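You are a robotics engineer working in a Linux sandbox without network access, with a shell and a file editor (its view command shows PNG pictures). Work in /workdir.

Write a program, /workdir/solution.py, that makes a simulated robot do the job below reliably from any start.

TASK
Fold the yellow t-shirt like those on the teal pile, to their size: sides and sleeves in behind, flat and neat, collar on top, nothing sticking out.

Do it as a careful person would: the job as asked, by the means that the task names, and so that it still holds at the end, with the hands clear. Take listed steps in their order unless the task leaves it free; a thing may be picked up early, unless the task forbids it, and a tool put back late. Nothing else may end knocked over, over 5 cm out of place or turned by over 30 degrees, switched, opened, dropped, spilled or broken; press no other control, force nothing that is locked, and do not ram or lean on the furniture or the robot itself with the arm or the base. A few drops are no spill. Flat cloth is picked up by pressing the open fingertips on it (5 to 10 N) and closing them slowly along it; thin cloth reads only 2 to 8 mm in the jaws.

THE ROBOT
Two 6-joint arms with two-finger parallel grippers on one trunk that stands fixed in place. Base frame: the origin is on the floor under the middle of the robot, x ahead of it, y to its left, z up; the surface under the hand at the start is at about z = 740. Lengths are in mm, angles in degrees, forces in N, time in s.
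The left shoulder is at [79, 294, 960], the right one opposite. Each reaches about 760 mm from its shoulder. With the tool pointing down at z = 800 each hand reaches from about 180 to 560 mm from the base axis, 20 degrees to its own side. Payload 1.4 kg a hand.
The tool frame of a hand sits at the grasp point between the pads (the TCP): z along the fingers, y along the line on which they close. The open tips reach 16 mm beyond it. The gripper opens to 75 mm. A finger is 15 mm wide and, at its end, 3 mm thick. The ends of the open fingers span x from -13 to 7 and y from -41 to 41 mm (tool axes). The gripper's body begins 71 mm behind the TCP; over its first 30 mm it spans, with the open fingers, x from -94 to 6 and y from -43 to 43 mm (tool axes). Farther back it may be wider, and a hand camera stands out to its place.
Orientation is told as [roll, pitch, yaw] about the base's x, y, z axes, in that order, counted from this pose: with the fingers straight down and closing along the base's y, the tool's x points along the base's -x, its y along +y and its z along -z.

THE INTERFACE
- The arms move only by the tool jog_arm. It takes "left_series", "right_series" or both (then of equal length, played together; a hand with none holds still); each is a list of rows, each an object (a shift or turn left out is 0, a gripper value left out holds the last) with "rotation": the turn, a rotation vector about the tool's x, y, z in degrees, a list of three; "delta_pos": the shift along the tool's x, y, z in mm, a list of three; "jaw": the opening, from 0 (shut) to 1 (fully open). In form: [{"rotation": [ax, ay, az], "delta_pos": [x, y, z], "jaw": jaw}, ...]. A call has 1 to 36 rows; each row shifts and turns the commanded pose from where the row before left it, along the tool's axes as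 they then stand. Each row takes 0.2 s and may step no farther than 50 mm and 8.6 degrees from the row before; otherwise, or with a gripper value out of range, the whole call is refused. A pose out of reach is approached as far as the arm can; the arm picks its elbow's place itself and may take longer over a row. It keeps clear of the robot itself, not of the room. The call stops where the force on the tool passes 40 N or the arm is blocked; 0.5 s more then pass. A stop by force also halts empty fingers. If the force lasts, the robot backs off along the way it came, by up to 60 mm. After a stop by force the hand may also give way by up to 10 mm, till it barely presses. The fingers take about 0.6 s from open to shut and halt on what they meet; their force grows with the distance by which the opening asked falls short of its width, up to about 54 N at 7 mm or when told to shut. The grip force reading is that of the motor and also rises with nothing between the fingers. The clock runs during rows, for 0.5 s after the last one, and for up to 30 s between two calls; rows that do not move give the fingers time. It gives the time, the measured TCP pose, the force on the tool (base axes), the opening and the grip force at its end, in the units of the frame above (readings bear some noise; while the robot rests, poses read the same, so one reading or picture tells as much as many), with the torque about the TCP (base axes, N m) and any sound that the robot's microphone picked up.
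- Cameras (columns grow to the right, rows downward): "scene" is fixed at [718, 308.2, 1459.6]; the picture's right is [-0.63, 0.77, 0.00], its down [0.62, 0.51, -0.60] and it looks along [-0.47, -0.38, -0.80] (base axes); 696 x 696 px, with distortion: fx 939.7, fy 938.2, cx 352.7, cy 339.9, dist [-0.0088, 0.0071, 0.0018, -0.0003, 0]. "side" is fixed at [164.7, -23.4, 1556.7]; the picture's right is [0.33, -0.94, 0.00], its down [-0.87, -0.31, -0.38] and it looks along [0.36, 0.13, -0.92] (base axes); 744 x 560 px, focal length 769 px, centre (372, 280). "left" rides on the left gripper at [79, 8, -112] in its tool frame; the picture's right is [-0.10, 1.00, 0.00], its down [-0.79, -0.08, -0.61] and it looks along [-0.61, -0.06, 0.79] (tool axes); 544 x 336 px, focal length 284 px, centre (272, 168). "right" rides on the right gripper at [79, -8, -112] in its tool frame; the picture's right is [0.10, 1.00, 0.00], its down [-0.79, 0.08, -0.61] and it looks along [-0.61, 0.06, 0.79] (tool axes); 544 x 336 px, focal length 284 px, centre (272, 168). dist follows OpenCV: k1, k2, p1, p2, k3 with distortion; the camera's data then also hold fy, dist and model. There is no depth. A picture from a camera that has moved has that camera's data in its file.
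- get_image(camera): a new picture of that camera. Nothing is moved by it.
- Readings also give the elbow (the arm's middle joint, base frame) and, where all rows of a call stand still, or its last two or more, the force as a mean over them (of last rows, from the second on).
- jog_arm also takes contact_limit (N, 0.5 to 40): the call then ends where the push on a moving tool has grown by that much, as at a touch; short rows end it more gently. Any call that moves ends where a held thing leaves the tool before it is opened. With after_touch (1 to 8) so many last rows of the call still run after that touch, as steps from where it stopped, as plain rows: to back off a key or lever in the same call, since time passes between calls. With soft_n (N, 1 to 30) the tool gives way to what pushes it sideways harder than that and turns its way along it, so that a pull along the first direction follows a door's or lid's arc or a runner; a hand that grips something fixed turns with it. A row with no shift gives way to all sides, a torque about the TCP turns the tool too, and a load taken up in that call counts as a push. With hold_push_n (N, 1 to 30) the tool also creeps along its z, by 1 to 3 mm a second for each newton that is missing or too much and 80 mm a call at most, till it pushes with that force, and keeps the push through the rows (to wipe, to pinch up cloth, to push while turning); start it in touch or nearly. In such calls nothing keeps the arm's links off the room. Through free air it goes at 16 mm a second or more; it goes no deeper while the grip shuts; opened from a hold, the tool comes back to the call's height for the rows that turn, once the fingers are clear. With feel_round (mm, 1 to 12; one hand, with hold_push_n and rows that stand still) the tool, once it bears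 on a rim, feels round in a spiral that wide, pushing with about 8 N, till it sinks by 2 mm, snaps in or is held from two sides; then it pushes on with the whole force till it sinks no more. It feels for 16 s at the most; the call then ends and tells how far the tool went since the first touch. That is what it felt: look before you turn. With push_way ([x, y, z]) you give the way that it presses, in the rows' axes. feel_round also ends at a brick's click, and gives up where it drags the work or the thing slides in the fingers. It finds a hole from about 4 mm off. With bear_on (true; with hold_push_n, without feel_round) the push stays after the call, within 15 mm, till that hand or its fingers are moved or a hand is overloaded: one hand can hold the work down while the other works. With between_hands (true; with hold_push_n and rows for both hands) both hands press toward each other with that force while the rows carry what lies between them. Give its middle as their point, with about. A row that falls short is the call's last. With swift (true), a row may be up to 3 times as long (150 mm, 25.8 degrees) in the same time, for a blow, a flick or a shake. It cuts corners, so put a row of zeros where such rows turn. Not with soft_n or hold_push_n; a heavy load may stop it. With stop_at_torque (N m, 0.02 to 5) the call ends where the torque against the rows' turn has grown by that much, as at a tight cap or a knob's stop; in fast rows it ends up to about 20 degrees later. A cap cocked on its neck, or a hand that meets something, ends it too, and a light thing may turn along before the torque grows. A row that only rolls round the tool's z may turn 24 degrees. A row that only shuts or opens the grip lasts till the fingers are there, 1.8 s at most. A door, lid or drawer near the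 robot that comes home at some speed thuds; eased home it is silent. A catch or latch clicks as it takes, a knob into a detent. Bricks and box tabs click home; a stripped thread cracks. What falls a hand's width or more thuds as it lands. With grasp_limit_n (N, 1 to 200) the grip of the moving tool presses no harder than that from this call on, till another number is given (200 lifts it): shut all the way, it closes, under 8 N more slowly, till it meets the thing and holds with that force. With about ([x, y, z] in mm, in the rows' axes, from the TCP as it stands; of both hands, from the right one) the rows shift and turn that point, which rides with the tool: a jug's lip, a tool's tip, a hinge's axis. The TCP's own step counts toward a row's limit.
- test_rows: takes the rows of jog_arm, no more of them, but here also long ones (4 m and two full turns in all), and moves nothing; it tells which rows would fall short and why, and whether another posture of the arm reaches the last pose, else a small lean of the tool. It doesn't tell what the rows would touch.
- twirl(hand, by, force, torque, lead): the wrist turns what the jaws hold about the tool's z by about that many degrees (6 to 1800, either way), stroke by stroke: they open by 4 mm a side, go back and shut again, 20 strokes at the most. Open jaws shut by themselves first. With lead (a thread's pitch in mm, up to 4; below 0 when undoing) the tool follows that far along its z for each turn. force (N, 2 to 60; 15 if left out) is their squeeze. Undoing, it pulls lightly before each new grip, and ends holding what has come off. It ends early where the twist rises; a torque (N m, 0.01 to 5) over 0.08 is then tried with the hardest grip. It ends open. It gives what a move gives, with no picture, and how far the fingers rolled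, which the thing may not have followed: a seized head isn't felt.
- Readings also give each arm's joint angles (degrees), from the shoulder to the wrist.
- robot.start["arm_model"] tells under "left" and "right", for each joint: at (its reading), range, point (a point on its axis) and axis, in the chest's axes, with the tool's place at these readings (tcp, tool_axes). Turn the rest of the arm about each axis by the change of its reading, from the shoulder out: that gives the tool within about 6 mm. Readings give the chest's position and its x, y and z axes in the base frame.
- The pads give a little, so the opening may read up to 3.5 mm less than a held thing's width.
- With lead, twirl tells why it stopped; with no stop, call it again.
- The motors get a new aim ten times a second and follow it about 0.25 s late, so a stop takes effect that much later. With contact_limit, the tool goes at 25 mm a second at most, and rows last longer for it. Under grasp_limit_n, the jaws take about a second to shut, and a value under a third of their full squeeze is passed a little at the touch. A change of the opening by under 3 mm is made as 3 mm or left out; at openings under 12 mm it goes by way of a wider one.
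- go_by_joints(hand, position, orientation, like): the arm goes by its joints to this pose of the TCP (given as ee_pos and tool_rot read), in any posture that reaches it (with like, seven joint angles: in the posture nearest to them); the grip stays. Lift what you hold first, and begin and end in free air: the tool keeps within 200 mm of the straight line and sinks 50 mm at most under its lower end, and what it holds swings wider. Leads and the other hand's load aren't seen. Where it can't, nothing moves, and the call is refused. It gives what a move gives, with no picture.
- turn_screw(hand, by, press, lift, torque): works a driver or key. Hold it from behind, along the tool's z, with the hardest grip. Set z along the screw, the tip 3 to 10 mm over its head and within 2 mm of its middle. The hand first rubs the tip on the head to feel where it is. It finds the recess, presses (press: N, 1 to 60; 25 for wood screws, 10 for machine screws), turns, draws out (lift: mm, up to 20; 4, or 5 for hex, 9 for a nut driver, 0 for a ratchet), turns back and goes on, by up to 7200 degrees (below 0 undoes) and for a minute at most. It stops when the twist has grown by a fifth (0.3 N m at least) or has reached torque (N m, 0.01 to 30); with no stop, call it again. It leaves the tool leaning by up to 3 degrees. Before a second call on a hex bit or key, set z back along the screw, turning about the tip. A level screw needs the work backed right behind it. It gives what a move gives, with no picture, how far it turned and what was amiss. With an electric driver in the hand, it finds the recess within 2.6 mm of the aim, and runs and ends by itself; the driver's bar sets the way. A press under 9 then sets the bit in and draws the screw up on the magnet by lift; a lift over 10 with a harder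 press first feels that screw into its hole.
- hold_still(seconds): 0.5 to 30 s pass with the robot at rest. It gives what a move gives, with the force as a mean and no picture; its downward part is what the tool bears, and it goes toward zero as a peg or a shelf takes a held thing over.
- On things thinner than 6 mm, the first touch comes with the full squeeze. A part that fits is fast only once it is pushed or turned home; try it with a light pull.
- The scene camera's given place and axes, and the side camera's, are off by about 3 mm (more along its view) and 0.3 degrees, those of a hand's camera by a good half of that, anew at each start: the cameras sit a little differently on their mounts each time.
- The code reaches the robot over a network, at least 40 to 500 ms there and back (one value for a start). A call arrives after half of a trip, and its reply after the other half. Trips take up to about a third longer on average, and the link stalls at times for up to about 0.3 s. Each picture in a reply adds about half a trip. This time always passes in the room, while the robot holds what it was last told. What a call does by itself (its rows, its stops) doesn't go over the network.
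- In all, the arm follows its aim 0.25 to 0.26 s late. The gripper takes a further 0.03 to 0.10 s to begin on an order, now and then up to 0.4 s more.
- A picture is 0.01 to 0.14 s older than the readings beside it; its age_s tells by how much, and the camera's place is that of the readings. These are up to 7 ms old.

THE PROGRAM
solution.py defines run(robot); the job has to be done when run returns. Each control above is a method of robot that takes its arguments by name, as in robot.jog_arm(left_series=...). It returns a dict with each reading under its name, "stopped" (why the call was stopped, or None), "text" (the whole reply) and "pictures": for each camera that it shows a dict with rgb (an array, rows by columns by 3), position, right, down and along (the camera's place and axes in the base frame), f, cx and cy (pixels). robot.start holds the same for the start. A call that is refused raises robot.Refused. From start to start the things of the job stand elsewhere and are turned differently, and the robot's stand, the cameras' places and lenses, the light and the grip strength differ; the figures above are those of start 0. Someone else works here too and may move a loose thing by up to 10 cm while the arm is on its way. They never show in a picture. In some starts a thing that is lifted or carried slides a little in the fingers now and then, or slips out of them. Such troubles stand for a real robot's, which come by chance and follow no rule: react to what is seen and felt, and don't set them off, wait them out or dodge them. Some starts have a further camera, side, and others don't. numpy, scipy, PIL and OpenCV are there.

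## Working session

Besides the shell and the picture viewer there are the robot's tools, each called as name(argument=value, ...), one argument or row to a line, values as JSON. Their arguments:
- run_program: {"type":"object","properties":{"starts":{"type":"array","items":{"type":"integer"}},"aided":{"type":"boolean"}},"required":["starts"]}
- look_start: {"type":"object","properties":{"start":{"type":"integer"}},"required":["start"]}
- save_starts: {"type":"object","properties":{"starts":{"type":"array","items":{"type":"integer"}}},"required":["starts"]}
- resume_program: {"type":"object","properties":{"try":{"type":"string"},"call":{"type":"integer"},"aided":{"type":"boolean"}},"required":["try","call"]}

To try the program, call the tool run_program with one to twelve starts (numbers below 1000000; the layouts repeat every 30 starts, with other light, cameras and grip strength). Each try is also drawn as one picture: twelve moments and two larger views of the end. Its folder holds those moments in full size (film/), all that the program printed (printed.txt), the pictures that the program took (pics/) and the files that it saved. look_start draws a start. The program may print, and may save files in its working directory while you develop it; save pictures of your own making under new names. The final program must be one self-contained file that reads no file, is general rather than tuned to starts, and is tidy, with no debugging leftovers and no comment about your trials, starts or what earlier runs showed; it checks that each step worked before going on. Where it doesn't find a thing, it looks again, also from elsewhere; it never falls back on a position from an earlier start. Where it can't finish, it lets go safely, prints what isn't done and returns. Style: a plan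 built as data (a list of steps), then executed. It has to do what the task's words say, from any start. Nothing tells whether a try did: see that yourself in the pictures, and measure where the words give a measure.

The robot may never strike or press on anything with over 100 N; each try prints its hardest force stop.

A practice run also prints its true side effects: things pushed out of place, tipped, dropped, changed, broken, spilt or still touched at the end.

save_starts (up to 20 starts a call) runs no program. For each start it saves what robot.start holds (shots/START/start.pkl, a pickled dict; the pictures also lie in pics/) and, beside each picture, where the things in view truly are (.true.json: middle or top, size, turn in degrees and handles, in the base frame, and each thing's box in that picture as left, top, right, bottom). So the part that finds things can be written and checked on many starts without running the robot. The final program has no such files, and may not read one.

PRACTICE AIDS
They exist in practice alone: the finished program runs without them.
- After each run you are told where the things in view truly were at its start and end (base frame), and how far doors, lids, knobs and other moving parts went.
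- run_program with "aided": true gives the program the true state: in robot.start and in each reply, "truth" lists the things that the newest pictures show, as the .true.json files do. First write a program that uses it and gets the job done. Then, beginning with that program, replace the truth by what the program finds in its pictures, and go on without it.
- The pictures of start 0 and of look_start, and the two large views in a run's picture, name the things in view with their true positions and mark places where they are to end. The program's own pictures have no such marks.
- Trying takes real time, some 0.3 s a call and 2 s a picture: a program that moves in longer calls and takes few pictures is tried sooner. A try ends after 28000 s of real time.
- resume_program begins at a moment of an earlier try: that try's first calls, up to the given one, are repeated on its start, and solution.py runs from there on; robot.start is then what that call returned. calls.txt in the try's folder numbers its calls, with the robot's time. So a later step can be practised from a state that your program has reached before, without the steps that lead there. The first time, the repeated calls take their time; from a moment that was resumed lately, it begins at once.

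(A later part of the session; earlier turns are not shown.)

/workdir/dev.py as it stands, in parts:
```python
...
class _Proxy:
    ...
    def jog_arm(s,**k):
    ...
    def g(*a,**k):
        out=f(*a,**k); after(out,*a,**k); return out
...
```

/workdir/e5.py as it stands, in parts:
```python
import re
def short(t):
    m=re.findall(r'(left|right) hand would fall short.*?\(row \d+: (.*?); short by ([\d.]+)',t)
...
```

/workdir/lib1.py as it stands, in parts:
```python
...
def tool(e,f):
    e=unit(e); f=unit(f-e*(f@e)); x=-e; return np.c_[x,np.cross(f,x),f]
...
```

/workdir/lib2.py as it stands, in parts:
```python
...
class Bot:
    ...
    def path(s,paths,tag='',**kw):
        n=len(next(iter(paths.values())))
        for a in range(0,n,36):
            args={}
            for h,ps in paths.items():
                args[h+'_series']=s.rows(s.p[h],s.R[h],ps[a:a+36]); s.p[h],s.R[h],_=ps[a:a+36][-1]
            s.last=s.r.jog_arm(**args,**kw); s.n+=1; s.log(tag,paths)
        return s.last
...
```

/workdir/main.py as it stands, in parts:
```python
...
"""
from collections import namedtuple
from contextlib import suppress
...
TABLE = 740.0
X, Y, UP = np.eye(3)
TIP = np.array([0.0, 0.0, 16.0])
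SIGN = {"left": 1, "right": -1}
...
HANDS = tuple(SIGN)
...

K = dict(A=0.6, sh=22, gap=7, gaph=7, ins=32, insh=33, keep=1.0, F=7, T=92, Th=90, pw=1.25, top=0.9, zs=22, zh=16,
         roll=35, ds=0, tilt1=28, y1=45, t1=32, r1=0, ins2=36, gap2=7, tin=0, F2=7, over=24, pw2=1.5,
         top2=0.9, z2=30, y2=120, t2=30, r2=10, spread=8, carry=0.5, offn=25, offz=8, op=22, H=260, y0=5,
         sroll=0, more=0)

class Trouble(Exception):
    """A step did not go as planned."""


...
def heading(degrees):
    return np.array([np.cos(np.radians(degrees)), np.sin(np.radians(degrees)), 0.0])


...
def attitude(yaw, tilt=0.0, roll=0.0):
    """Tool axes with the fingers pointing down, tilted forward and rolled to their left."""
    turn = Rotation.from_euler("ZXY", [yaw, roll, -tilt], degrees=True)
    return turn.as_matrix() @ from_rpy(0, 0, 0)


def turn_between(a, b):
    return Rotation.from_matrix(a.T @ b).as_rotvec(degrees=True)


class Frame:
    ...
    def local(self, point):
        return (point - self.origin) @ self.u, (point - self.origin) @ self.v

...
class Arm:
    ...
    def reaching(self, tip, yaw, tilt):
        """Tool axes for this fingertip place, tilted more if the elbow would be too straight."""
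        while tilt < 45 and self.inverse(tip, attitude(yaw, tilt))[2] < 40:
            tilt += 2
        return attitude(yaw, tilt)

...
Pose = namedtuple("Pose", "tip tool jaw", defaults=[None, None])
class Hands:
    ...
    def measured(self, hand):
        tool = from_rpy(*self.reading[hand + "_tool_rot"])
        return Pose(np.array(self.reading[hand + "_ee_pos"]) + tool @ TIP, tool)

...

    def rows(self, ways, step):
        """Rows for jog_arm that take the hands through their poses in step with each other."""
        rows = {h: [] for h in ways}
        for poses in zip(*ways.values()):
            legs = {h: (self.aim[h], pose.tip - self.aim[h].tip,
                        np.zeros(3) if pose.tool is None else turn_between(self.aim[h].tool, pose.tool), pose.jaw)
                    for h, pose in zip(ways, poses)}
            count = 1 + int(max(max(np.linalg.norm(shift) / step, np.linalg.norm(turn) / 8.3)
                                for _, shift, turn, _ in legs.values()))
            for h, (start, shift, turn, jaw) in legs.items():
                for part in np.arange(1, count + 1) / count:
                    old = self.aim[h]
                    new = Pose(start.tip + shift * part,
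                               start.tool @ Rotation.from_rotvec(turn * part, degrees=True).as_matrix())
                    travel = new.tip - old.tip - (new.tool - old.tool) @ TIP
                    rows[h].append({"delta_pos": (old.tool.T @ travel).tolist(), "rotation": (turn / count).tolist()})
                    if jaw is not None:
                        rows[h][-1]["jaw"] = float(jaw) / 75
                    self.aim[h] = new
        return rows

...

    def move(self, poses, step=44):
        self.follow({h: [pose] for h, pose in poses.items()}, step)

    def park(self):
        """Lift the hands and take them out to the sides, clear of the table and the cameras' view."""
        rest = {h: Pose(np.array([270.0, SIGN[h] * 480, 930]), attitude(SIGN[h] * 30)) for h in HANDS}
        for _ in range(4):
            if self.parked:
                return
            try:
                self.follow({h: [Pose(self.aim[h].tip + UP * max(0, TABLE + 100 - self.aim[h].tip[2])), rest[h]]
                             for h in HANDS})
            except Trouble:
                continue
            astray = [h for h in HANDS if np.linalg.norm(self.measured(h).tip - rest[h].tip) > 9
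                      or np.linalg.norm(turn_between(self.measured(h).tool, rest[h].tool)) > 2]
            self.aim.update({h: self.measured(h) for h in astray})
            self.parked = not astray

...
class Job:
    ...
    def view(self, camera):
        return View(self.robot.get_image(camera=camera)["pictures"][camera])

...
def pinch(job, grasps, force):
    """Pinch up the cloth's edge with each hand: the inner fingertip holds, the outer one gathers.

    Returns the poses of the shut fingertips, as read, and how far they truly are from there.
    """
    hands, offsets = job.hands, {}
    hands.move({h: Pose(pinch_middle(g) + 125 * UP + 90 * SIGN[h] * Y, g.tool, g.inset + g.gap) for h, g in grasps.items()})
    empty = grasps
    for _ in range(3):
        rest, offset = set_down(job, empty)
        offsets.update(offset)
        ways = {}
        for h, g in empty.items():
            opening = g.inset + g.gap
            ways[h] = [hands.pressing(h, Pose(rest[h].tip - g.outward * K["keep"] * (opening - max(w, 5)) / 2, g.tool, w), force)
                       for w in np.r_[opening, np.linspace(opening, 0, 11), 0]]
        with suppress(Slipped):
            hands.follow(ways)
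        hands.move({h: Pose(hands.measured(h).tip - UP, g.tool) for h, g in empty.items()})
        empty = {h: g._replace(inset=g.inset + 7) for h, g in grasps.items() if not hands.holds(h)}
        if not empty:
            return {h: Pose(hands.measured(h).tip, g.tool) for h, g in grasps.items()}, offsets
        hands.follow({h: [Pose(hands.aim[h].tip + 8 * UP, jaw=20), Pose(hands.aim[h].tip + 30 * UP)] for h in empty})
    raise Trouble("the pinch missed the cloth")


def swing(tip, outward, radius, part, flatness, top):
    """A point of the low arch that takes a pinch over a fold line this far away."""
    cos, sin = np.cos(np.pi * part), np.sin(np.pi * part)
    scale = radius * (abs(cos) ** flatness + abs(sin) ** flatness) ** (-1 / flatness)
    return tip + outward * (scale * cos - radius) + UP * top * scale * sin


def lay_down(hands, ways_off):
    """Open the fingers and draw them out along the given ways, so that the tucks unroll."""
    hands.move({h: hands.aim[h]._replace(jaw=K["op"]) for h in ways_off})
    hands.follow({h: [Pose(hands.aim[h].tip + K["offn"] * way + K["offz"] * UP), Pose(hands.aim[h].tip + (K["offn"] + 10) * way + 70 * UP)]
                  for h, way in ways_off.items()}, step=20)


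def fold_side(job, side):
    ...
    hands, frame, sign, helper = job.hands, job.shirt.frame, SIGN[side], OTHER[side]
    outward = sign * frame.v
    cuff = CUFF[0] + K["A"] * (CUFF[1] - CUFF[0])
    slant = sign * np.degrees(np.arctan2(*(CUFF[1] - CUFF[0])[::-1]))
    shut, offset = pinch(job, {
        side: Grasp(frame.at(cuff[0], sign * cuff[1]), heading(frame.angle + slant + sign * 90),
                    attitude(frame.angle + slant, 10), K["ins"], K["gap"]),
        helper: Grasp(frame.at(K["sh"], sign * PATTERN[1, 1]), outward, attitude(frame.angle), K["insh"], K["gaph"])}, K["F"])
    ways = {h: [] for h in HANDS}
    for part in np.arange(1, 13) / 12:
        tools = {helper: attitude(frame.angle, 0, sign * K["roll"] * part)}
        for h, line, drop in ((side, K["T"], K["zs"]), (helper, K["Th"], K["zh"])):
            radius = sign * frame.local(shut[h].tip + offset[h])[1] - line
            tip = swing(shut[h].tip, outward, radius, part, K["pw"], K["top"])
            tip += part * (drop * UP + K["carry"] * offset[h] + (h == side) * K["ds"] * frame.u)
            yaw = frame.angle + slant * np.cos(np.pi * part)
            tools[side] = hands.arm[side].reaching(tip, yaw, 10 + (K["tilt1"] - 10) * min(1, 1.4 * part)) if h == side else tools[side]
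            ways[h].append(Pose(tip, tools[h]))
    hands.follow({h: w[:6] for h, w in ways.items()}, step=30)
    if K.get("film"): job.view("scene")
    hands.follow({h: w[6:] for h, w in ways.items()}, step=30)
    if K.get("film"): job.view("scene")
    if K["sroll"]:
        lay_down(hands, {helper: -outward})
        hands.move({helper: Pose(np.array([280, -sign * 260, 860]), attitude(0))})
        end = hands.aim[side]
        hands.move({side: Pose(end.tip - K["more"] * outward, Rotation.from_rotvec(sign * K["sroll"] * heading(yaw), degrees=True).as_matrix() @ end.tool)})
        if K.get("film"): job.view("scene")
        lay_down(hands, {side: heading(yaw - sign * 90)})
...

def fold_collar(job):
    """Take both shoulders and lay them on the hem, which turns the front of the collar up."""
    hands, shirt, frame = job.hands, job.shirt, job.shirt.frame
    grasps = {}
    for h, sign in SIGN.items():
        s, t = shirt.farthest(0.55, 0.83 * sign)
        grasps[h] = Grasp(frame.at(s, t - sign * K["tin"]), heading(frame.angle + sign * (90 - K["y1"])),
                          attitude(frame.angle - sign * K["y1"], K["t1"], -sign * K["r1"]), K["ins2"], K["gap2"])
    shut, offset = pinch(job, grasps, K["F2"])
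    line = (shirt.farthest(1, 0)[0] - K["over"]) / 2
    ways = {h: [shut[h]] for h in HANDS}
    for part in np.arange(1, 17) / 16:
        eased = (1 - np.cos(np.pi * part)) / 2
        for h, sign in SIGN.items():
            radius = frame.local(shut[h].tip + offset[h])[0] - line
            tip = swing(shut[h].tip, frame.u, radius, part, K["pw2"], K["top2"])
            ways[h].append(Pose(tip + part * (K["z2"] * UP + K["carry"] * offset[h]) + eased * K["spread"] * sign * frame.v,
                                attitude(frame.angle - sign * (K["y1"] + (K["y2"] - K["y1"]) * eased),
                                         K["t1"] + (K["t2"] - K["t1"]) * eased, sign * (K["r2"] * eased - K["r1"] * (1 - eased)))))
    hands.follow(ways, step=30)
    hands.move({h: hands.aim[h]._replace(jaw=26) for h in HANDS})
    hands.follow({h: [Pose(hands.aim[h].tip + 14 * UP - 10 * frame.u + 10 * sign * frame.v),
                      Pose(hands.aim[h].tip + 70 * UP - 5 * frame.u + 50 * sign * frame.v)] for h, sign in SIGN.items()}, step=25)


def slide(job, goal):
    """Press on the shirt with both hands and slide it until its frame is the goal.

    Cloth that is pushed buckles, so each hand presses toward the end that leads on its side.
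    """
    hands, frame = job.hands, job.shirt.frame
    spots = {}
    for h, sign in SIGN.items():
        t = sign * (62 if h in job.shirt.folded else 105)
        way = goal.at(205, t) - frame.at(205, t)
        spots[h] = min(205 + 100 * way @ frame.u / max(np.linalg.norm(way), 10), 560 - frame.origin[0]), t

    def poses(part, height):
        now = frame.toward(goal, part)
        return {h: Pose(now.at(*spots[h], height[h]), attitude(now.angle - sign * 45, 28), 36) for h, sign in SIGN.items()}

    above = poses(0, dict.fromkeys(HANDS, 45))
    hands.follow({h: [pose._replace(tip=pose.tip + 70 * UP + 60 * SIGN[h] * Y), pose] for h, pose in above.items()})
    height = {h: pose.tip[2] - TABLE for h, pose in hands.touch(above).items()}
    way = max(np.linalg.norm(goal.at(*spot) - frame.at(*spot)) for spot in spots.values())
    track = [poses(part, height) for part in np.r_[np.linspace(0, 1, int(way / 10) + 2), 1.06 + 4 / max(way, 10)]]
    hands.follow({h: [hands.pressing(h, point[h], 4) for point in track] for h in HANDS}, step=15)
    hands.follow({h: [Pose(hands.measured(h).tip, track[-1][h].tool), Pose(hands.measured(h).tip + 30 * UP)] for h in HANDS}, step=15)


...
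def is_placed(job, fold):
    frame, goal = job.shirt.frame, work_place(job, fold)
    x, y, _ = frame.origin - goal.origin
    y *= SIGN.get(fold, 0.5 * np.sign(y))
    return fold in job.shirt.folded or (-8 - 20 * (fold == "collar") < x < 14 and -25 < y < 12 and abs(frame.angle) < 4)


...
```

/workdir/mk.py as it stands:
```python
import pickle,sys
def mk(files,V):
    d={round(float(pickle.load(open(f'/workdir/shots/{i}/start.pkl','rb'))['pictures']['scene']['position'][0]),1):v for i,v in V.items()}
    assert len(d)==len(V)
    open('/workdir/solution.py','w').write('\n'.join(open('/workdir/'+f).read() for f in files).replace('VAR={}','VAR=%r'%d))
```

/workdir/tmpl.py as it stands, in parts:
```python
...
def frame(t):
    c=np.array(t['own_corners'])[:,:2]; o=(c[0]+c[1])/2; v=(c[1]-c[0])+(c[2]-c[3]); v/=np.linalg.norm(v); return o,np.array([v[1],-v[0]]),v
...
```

View /workdir/view/z.png

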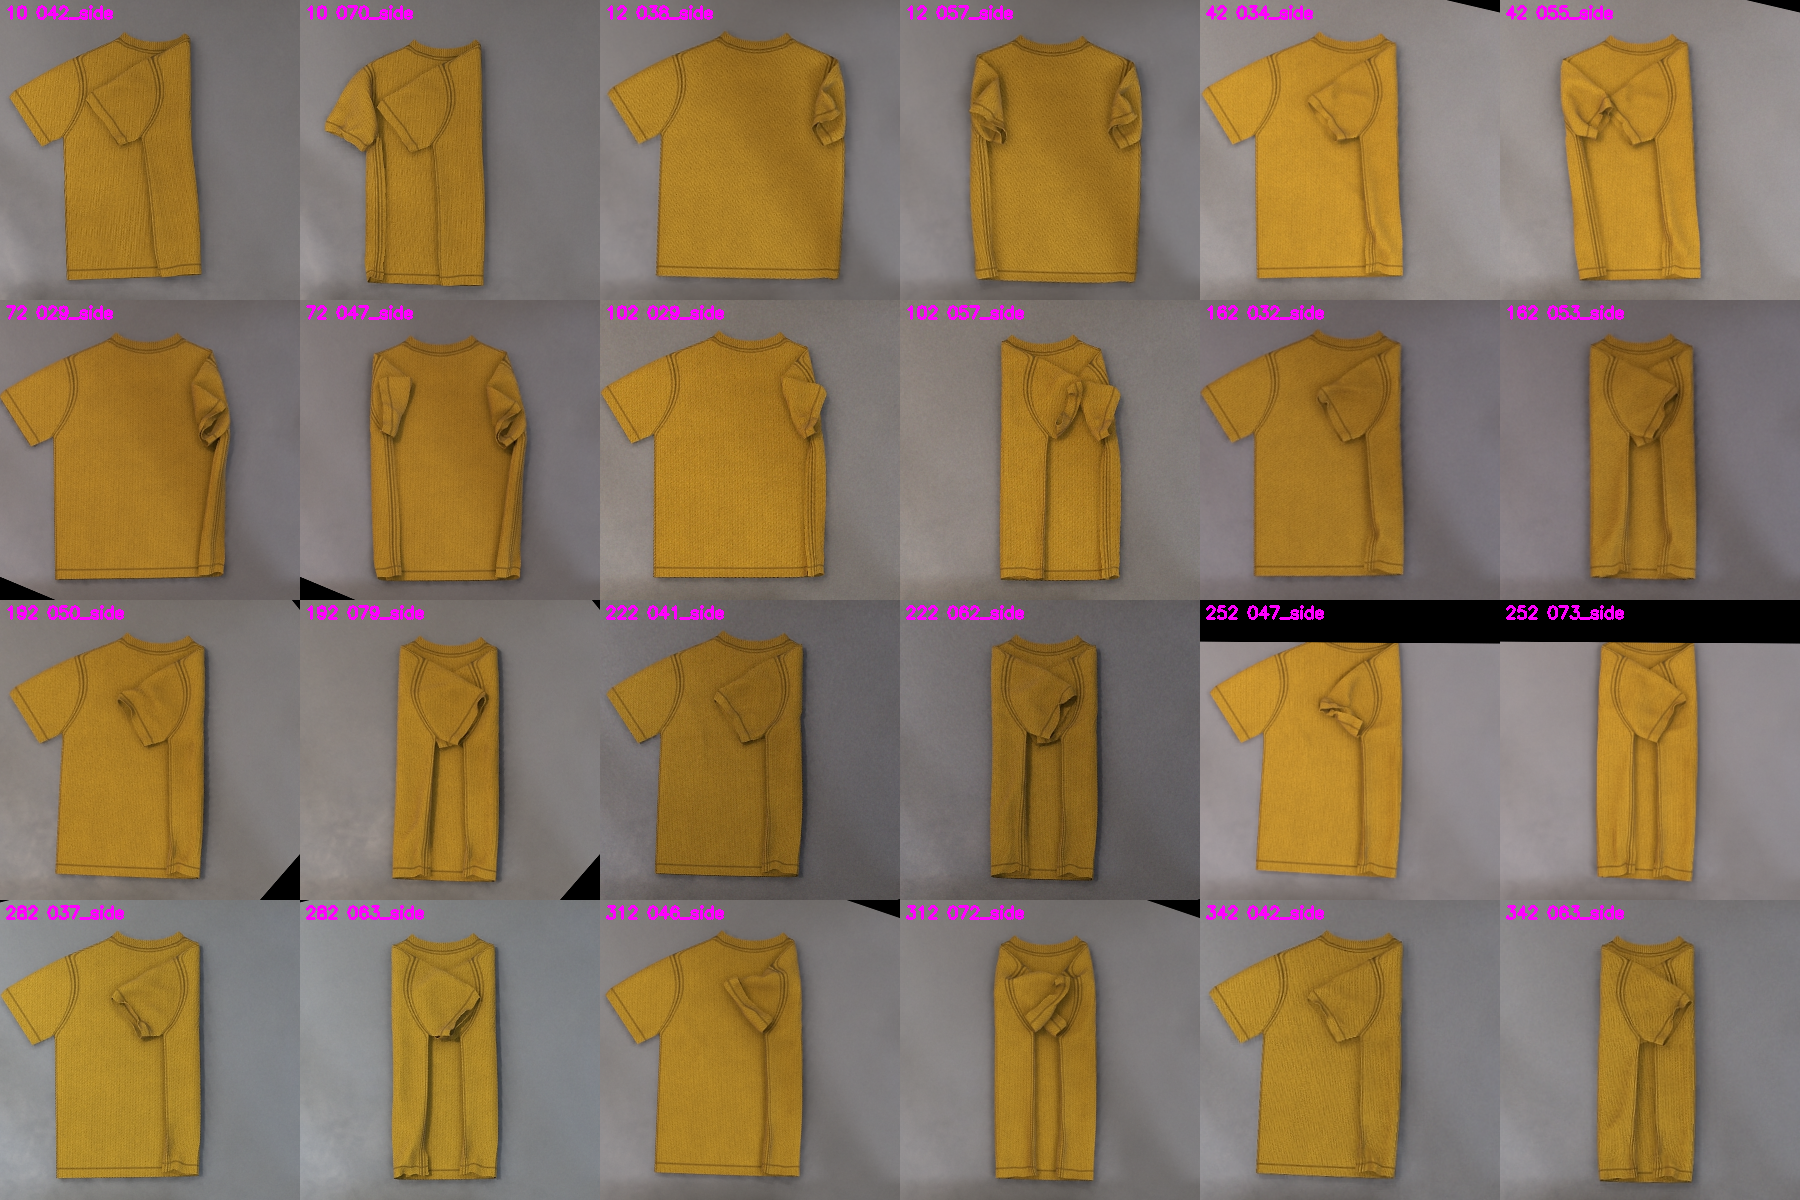

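```bash
cd /workdir && grep -h -B3 -m1 '!!' runs/016_start{12,42,72,102}/log.txt | cut -c1-330; grep -h -B2 'near the other' runs/016_start10/log.txt | cut -c1-250; grep -h "fold_side\|PINCHED" runs/016_start222/log.txt | cut -c1-170
```

```text
PINCHED [('right', 1.8, 46.6), ('left', 2.3, 18.5)]
[21 119s t=36.5] fold_side:509 l cmd=[276.0, -84.0, 790.0] tip=[275.9, -96.2, 777.4] rot=[-12.0, 0.0, -0.0] F=[4.0, -4.0, -1.0] w=2.3 g=18.0
[21 119s t=36.5] fold_side:509 r cmd=[524.0, -81.0, 858.0] tip=[522.0, -110.2, 838.4] rot=[0.0, -20.0, -10.0] F=[-1.0, -1.0, -1.0] w=1.8 g=46.1
  !! left hand out of reach, approached as far as the arm can: row 6 (row 6: the arm would meet the other arm; short by 5.0 mm and 1.0 degrees)
--
PINCHED [('left', 2.7, 59.2), ('right', 4.0, 22.8)]
[40 226s t=75.0] fold_side:509 l cmd=[527.0, 97.0, 853.0] tip=[529.3, 100.5, 845.7] rot=[-0.0, -22.0, 3.0] F=[5.0, -3.0, -1.0] w=2.5 g=59.0
[40 226s t=75.0] fold_side:509 r cmd=[278.0, 104.0, 792.0] tip=[275.6, 107.0, 789.8] rot=[17.0, -0.0, 1.0] F=[2.0, 4.0, -1.0] w=4.0 g=22.4
  !! left hand out of reach, approached as far as the arm can: row 8 (row 8: the arm would meet the other arm; short by 4.0 mm and 1.0 degrees)
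--
PINCHED [('right', 2.1, 58.6), ('left', 2.3, 59.4)]
[21 85s t=31.2] fold_side:509 l cmd=[279.0, -90.0, 791.0] tip=[278.2, -93.6, 784.9] rot=[-15.0, 0.0, 0.0] F=[2.0, -2.0, -1.0] w=2.1 g=58.9
[21 85s t=31.2] fold_side:509 r cmd=[528.0, -83.0, 856.0] tip=[527.2, -97.8, 843.1] rot=[-0.0, -21.0, -4.0] F=[-0.0, 0.0, -1.0] w=2.1 g=59.5
  !! left hand out of reach, approached as far as the arm can: row 8 (row 8: the arm would meet the other arm; short by 6.0 mm and 1.0 degrees)
--
PINCHED [('right', 3.0, 58.9), ('left', 2.4, 19.5)]
[21 112s t=36.8] fold_side:509 l cmd=[277.0, -82.0, 788.0] tip=[275.4, -88.3, 779.7] rot=[-14.0, 0.0, 0.0] F=[1.0, -2.0, 0.0] w=2.4 g=19.4
[21 112s t=36.8] fold_side:509 r cmd=[527.0, -78.0, 851.0] tip=[524.4, -92.4, 837.0] rot=[-0.0, -21.0, -5.0] F=[-2.0, -1.0, -1.0] w=3.0 g=59.1
  !! left hand out of reach, approached as far as the arm can: row 8 (row 8: the arm would meet the other arm; short by 6.0 mm and 1.0 degrees)
[54 303s t=81.5] fold_side:509 l cmd=[528.0, 85.0, 868.0] tip=[526.2, 119.0, 849.1] rot=[0.0, -20.0, 11.0] F=[0.0, -1.0, 1.0] w=1.8 g=51.3
[54 303s t=81.5] fold_side:509 r cmd=[273.0, 96.0, 785.0] tip=[273.9, 106.8, 780.3] rot=[14.0, -0.0, 1.0] F=[-2.0, -2.0, 0.0] w=2.3 g=51.0
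  !! stopped in row 8 (left hand): the arm was blocked (arm near the other arm); the commanded pose is now the measured one
TROUBLE stopped in row 8 (left hand): the arm was blocked (arm near the other arm); the commanded pose is now the measured one
PINCHED [('right', 3.5, 47.2), ('left', 2.9, 24.4)]
[21 107s t=34.3] fold_side:509 l cmd=[276.0, -85.0, 788.0] tip=[276.6, -83.0, 785.0] rot=[-12.0, 0.0, 1.0] F=[4.0, -6.0, -1.0] w=2.9 g=24.3
[21 107s t=34.3] fold_side:509 r cmd=[531.0, -80.0, 828.0] tip=[528.8, -83.8, 821.3] rot=[-0.0, -22.0, -0.0] F=[-3.0, -2.0, -1.0] w=3.5 g=47.2
[22 120s t=36.3] fold_side:511 l cmd=[278.0, -44.0, 769.0] tip=[277.4, -42.7, 765.4] rot=[-24.0, 0.0, 0.0] F=[2.0, -3.0, -2.0] w=2.9 g=24.0
[22 120s t=36.3] fold_side:511 r cmd=[531.0, 25.0, 765.0] tip=[532.6, 20.1, 766.3] rot=[0.0, -28.0, 32.0] F=[0.0, 1.0, 0.0] w=3.4 g=46.2
PINCHED [('left', 2.9, 47.6), ('right', 2.4, 22.0)]
[45 242s t=74.6] fold_side:509 l cmd=[528.0, 92.0, 831.0] tip=[526.2, 94.6, 825.3] rot=[0.0, -22.0, 0.0] F=[6.0, -3.0, -2.0] w=2.7 g=46.7
[45 242s t=74.6] fold_side:509 r cmd=[280.0, 106.0, 786.0] tip=[277.7, 105.3, 782.0] rot=[12.0, -0.0, -1.0] F=[2.0, 2.0, -0.0] w=2.4 g=22.2
[46 254s t=76.6] fold_side:511 l cmd=[529.0, -16.0, 766.0] tip=[529.4, -12.9, 769.1] rot=[0.0, -28.0, -32.0] F=[5.0, -2.0, -1.0] w=2.7 g=47.2
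[46 254s t=76.6] fold_side:511 r cmd=[281.0, 62.0, 766.0] tip=[278.9, 62.3, 762.1] rot=[24.0, 0.0, -1.0] F=[2.0, 4.0, -1.0] w=2.4 g=22.1
```

```bash
cd /workdir && python3 - <<'E'
import cv2,glob,numpy as np
fs=sorted(glob.glob('runs/016_start42/pics/*scene.png'))[3:5]+sorted(glob.glob('runs/016_start102/pics/*scene.png'))[5:7]
ims=[]
for f in fs:
    im=cv2.resize(cv2.imread(f),(450,450),interpolation=cv2.INTER_AREA); cv2.putText(im,f[5:],(5,18),0,0.55,(255,0,255),2); ims.append(im)
cv2.imwrite('view/z.png',np.hstack(ims))
E
```

```text
(no output)
```

View /workdir/view/z.png

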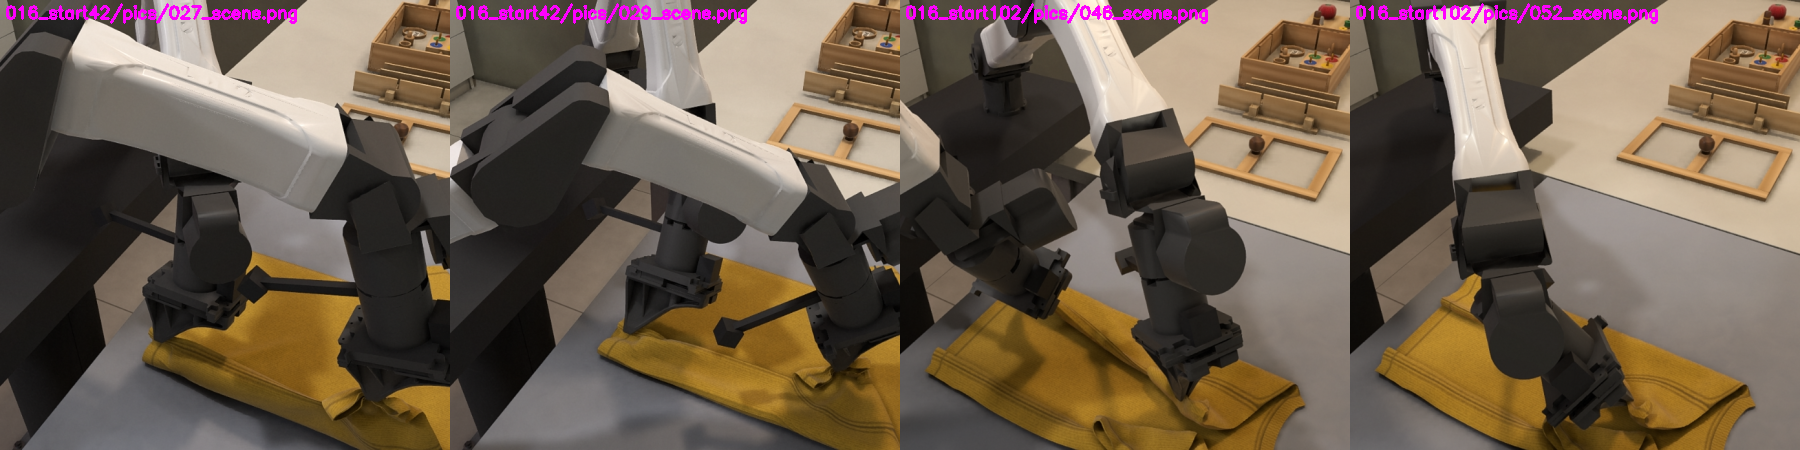

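```bash
cd /workdir && grep -h -B2 '!!' runs/016_start{192,10}/log.txt | cut -c1-420 | head -36; grep -A3 -B1 -m2 "meet the other" runs/016_start12/calls.txt | cut -c1-400; sed -n 20,23p runs/016_start12/calls.txt | cut -c1-300
```

```text
[27 131s t=41.1] lay_down:483 r cmd=[550.0, 36.0, 766.0] tip=[550.4, 36.0, 767.0] rot=[-38.0, -23.0, 49.0] F=[0.0, -0.0, 0.0] w=22.2 g=0.1
[28 136s t=42.3] lay_down:484 r cmd=[531.0, 66.0, 836.0] tip=[535.2, 56.5, 783.1] rot=[-38.0, -23.0, 50.0] F=[-1.0, -1.0, 0.0] w=22.2 g=0.0
  !! right hand out of reach, approached as far as the arm can: row 3 (row 3: the arm is stretched; short by 8.0 mm and 0.0 degrees)
--
[30 145s t=44.3] park:224 l cmd=[270.0, 480.0, 930.0] tip=[280.8, 258.5, 859.4] rot=[-0.0, 0.0, 0.0] F=[0.0, 0.0, -1.0] w=30.2 g=0.0
[30 145s t=44.3] park:224 r cmd=[270.0, -480.0, 930.0] tip=[533.5, 55.4, 805.9] rot=[-38.0, -23.0, 50.0] F=[3.0, 1.0, -1.0] w=30.2 g=0.0
  !! right hand out of reach, approached as far as the arm can: row 2 (row 2: the arm is stretched; short by 29.0 mm and 0.0 degrees)
[31 146s t=45.1] park:224 l cmd=[270.0, 480.0, 930.0] tip=[280.8, 258.5, 859.4] rot=[-0.0, 0.0, 0.0] F=[-2.0, -1.0, -2.0] w=30.2 g=0.1
[31 146s t=45.1] park:224 r cmd=[270.0, -480.0, 930.0] tip=[531.6, 53.0, 818.2] rot=[-38.0, -22.0, 50.0] F=[-0.0, -1.0, -0.0] w=30.2 g=0.1
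  !! right hand out of reach, approached as far as the arm can: row 1 (row 1: the arm is stretched; short by 20.0 mm and 0.0 degrees)
--
[60 282s t=90.7] park:224 l cmd=[270.0, 480.0, 930.0] tip=[520.7, -60.2, 830.4] rot=[38.0, -22.0, -51.0] F=[1.0, -1.0, -1.0] w=21.8 g=0.2
[60 282s t=90.7] park:224 r cmd=[270.0, -480.0, 930.0] tip=[277.3, -257.5, 861.6] rot=[0.0, -1.0, -0.0] F=[1.0, -0.0, 0.0] w=22.2 g=0.0
  !! left hand out of reach, approached as far as the arm can: row 1 (row 1: the arm can't take that pose from this posture; short by 5.0 mm and 0.0 degrees)
[61 283s t=91.7] park:224 l cmd=[270.0, 480.0, 930.0] tip=[517.4, -53.6, 846.7] rot=[38.0, -22.0, -50.0] F=[-5.0, 6.0, -0.0] w=21.8 g=0.1
[61 283s t=91.7] park:224 r cmd=[270.0, -480.0, 930.0] tip=[277.1, -272.9, 866.0] rot=[0.0, -1.0, -2.0] F=[-1.0, 0.0, 1.0] w=22.2 g=0.0
  !! left hand out of reach, approached as far as the arm can: row 2 (row 2: joint 3 at its end (1 is at the shoulder); short by 33.0 mm and 4.0 degrees)
--
[27 169s t=44.2] lay_down:483 r cmd=[534.0, 50.0, 767.0] tip=[535.7, 51.9, 770.0] rot=[-38.0, -23.0, 49.0] F=[-2.0, -1.0, 1.0] w=21.6 g=0.1
[28 173s t=45.3] lay_down:484 r cmd=[515.0, 80.0, 837.0] tip=[523.7, 64.3, 776.1] rot=[-38.0, -23.0, 49.0] F=[-1.0, -1.0, 0.0] w=21.6 g=0.1
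  !! right hand out of reach, approached as far as the arm can: row 2 (row 2: the arm is stretched; short by 7.0 mm and 0.0 degrees)
--
[30 178s t=47.5] park:224 l cmd=[270.0, 480.0, 930.0] tip=[280.9, 256.7, 857.7] rot=[0.0, 0.0, -0.0] F=[-1.0, -0.0, -1.0] w=30.4 g=0.0
[30 178s t=47.5] park:224 r cmd=[270.0, -480.0, 930.0] tip=[521.2, 61.9, 801.8] rot=[-38.0, -23.0, 49.0] F=[1.0, 1.0, -0.0] w=29.4 g=0.1
  !! right hand out of reach, approached as far as the arm can: row 2 (row 2: the arm is stretched; short by 31.0 mm and 0.0 degrees)
[31 179s t=48.4] park:224 l cmd=[270.0, 480.0, 930.0] tip=[280.9, 256.7, 857.7] rot=[0.0, 0.0, -0.0] F=[0.0, -0.0, 0.0] w=30.4 g=0.1
[31 179s t=48.4] park:224 r cmd=[270.0, -480.0, 930.0] tip=[518.8, 59.2, 818.3] rot=[-38.0, -22.0, 49.0] F=[2.0, 3.0, -2.0] w=29.4 g=0.1
  !! right hand out of reach, approached as far as the arm can: row 1 (row 1: the arm can't take that pose from this posture; short by 20.0 mm and 0.0 degrees)
[32 179s t=49.4] park:224 l cmd=[270.0, 480.0, 930.0] tip=[280.9, 256.7, 857.7] rot=[0.0, 0.0, -0.0] F=[-0.0, -0.0, -0.0] w=30.4 g=0.3
[32 179s t=49.4] park:224 r cmd=[270.0, -480.0, 930.0] tip=[517.5, 57.0, 831.3] rot=[-38.0, -22.0, 49.0] F=[-1.0, -0.0, 0.0] w=29.4 g=0.0
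  !! right hand out of reach, approached as far as the arm can: row 1 (row 1: the arm can't take that pose from this posture; short by 9.0 mm and 0.0 degrees)
--
[54 303s t=81.5] fold_side:509 l cmd=[528.0, 85.0, 868.0] tip=[526.2, 119.0, 849.1] rot=[0.0, -20.0, 11.0] F=[0.0, -1.0, 1.0] w=1.8 g=51.3
[54 303s t=81.5] fold_side:509 r cmd=[273.0, 96.0, 785.0] tip=[273.9, 106.8, 780.3] rot=[14.0, -0.0, 1.0] F=[-2.0, -2.0, 0.0] w=2.3 g=51.0
  !! stopped in row 8 (left hand): the arm was blocked (arm near the other arm); the commanded pose is now the measured one
20 34.5 s jog_arm
21 36.5 s jog_arm
22 37.6 s jog_arm
23 41.5 s jog_arm
```

```bash
cd /workdir && python3 - <<'E'
s=open('main.py').read()
a=s.index('    def rows(self, ways, step):'); b=s.index('    def move(self, poses')
s=s[:a]+'''    def subdivide(self, ways, step):
        """The hands' ways from their present aims on, cut into equally many steps of one row each."""
        steps = {h: [self.aim[h]] for h in ways}
        for poses in zip(*ways.values()):
            legs = {h: (steps[h][-1], pose.tip - steps[h][-1].tip,
                        np.zeros(3) if pose.tool is None else turn_between(steps[h][-1].tool, pose.tool), pose.jaw)
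                    for h, pose in zip(ways, poses)}
            count = 1 + int(max(max(np.linalg.norm(shift) / step, np.linalg.norm(turn) / 8.3)
                                for _, shift, turn, _ in legs.values()))
            for h, (start, shift, turn, jaw) in legs.items():
                steps[h] += [Pose(start.tip + shift * part, start.tool @ Rotation.from_rotvec(turn * part, degrees=True).as_matrix(), jaw)
                             for part in np.arange(1, count + 1) / count]
        return {h: way[1:] for h, way in steps.items()}

    def row(self, hand, pose):
        """The row of jog_arm that takes a hand's aim on to this pose."""
        old, self.aim[hand] = self.aim[hand], Pose(pose.tip, pose.tool)
        travel = pose.tip - old.tip - (pose.tool - old.tool) @ TIP
        row = {"delta_pos": (old.tool.T @ travel).tolist(), "rotation": turn_between(old.tool, pose.tool).tolist()}
        return row if pose.jaw is None else dict(row, jaw=float(pose.jaw) / 75)

    def follow(self, ways, step=44):
        """Run the hands through lists of poses, passing over a few that they cannot reach."""
        self.parked, skips = False, 0
        while all(ways.values()):
            ways = self.subdivide(ways, step)
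            self.reading = self.robot.jog_arm(**{h + "_series": [self.row(h, pose) for pose in way[:36]] for h, way in ways.items()})
            done, stopped = 36, self.reading["stopped"]
            short = re.search(r"out of reach.*?row (\\d+)|stopped in row (\\d+).*?other arm", self.reading["text"])
            if stopped or short:
                self.aim.update({h: self.measured(h) for h in ways})
                if not short:
                    raise (Slipped if "left the tool" in stopped else Trouble)(stopped)
                done, skips = int(short[1] or short[2]), skips + 1
                if skips > 5 or all(len(way) <= done for way in ways.values()):
                    if max(np.linalg.norm(way[-1].tip - self.aim[h].tip) for h, way in ways.items()) > 30:
                        raise Trouble("a hand could not reach its place")
                    return
            ways = {h: way[done:] for h, way in ways.items()}

'''+s[b:]
s=s.replace('from collections import','import re\nfrom collections import')
s=s.replace('''                self.follow({h: [Pose(self.aim[h].tip + UP * max(0, TABLE + 100 - self.aim[h].tip[2])), rest[h]]
                             for h in HANDS})''','''                self.follow({h: [Pose(self.aim[h].tip + (UP + 0.4 * SIGN[h] * Y) * max(0, TABLE + 100 - self.aim[h].tip[2])), rest[h]]
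                             for h in HANDS})''')
s=s.replace("hands.move({h: Pose(hands.measured(h).tip - UP, g.tool) for h, g in empty.items()})",
 "hands.follow({h: [Pose(hands.measured(h).tip - UP, g.tool, 0)] * 2 for h, g in empty.items()})")
a=s.index('    ways = {h: [] for h in HANDS}\n    for part in np.arange(1, 13)'); b=s.index('def fold_collar(')
s=s[:a]+'''    ways = {h: [] for h in HANDS}
    for part in np.arange(1, 13) / 12:
        for h, line, drop in ((side, K["T"], K["zs"]), (helper, K["Th"], K["zh"])):
            radius = sign * frame.local(shut[h].tip + offset[h])[1] - line
            tip = swing(shut[h].tip, outward, radius, part, K["pw"], K["top"])
            tip += part * (drop * UP + K["carry"] * offset[h] + (h == side) * K["ds"] * frame.u)
            ways[h].append(Pose(tip, hands.arm[h].reaching(tip, frame.angle + slant * np.cos(np.pi * part), 10 + K["tilt1"] * part) if h == side
                                else attitude(frame.angle, 0, sign * K["roll"] * part)))
    hands.follow(ways, step=30)
    lay_down(hands, {helper: -outward, side: heading(frame.angle - slant - sign * 90)})


'''+s[b:]
s=s.replace('''    hands.move({h: hands.aim[h]._replace(jaw=K["op"]) for h in ways_off})
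    hands.follow({h: [Pose(hands.aim[h].tip + K["offn"] * way + K["offz"] * UP), Pose(hands.aim[h].tip + (K["offn"] + 10) * way + 70 * UP)]''',
'''    hands.move({h: hands.aim[h]._replace(jaw=K["op"]) for h in ways_off})
    hands.follow({h: [Pose(hands.aim[h].tip + K["offn"] * way + K["offz"] * UP), Pose(hands.aim[h].tip + K["offn"] * way + 45 * UP)]''')
a=s.index('    hands.move({h: hands.aim[h]._replace(jaw=26) for h in HANDS})'); b=s.index('def slide(')
s=s[:a]+'''    if K.get("pics"): job.view("left"); job.view("right")
    K.update(op=26, offn=K["offn2"], offz=K["offz2"])
    lay_down(hands, {h: heading(frame.angle + sign * K["offa"]) for h, sign in SIGN.items()})


'''+s[b:]
s=s.replace("1.06 + 4 / max(way, 10)]]","1.05 + 8 / max(way, 10)]]")
s=s.replace("-25 < y < 12","-25 < y < 17").replace("-8 - 20 *","-10 - 20 *")
a=s.index('K = dict('); b=s.index('class Trouble')
s=s[:a]+'''K = dict(A=0.7, sh=20, gap=7, gaph=7, ins=32, insh=33, keep=1.0, F=7, T=98, Th=96, pw=1.0, top=0.7, zs=22, zh=16,
         roll=35, ds=0, tilt1=16, y1=45, t1=32, r1=0, ins2=36, gap2=7, tin=0, F2=7, over=24, pw2=1.5,
         top2=0.9, z2=30, y2=120, t2=30, r2=10, spread=8, carry=0.5, offn=25, offz=8, op=22, H=260, y0=3,
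         offn2=22, offz2=12, offa=135)


'''+s[b:]
open('main.py','w').write(s)
E
python3 - <<'E'
import sys; sys.path.insert(0,'/workdir')
from mk import mk
V={12:dict(pics=1),42:dict(pics=1,ins2=44),72:dict(pics=1,ins2=30,over=16),102:dict(pw2=1.1,top2=0.7,A=0.55),
   162:dict(r2=25,A=0.55,top=0.5),192:dict(y2=135,r2=25,offa=150,top=0.5),222:dict(y1=25,y2=140,t1=34,A=0.85),252:dict(y1=65,y2=115,r1=0,A=0.85),
   282:dict(z2=40,spread=14,offn=12),312:dict(z2=20,spread=14,offn=35),342:dict(over=36,offn2=32,zs=32),10:dict(over=10,offa=110,zs=14)}
mk(['main.py','dev.py'],V)
E
python3 -c "import ast;ast.parse(open('/workdir/solution.py').read())"
```

```text
(no output)
```

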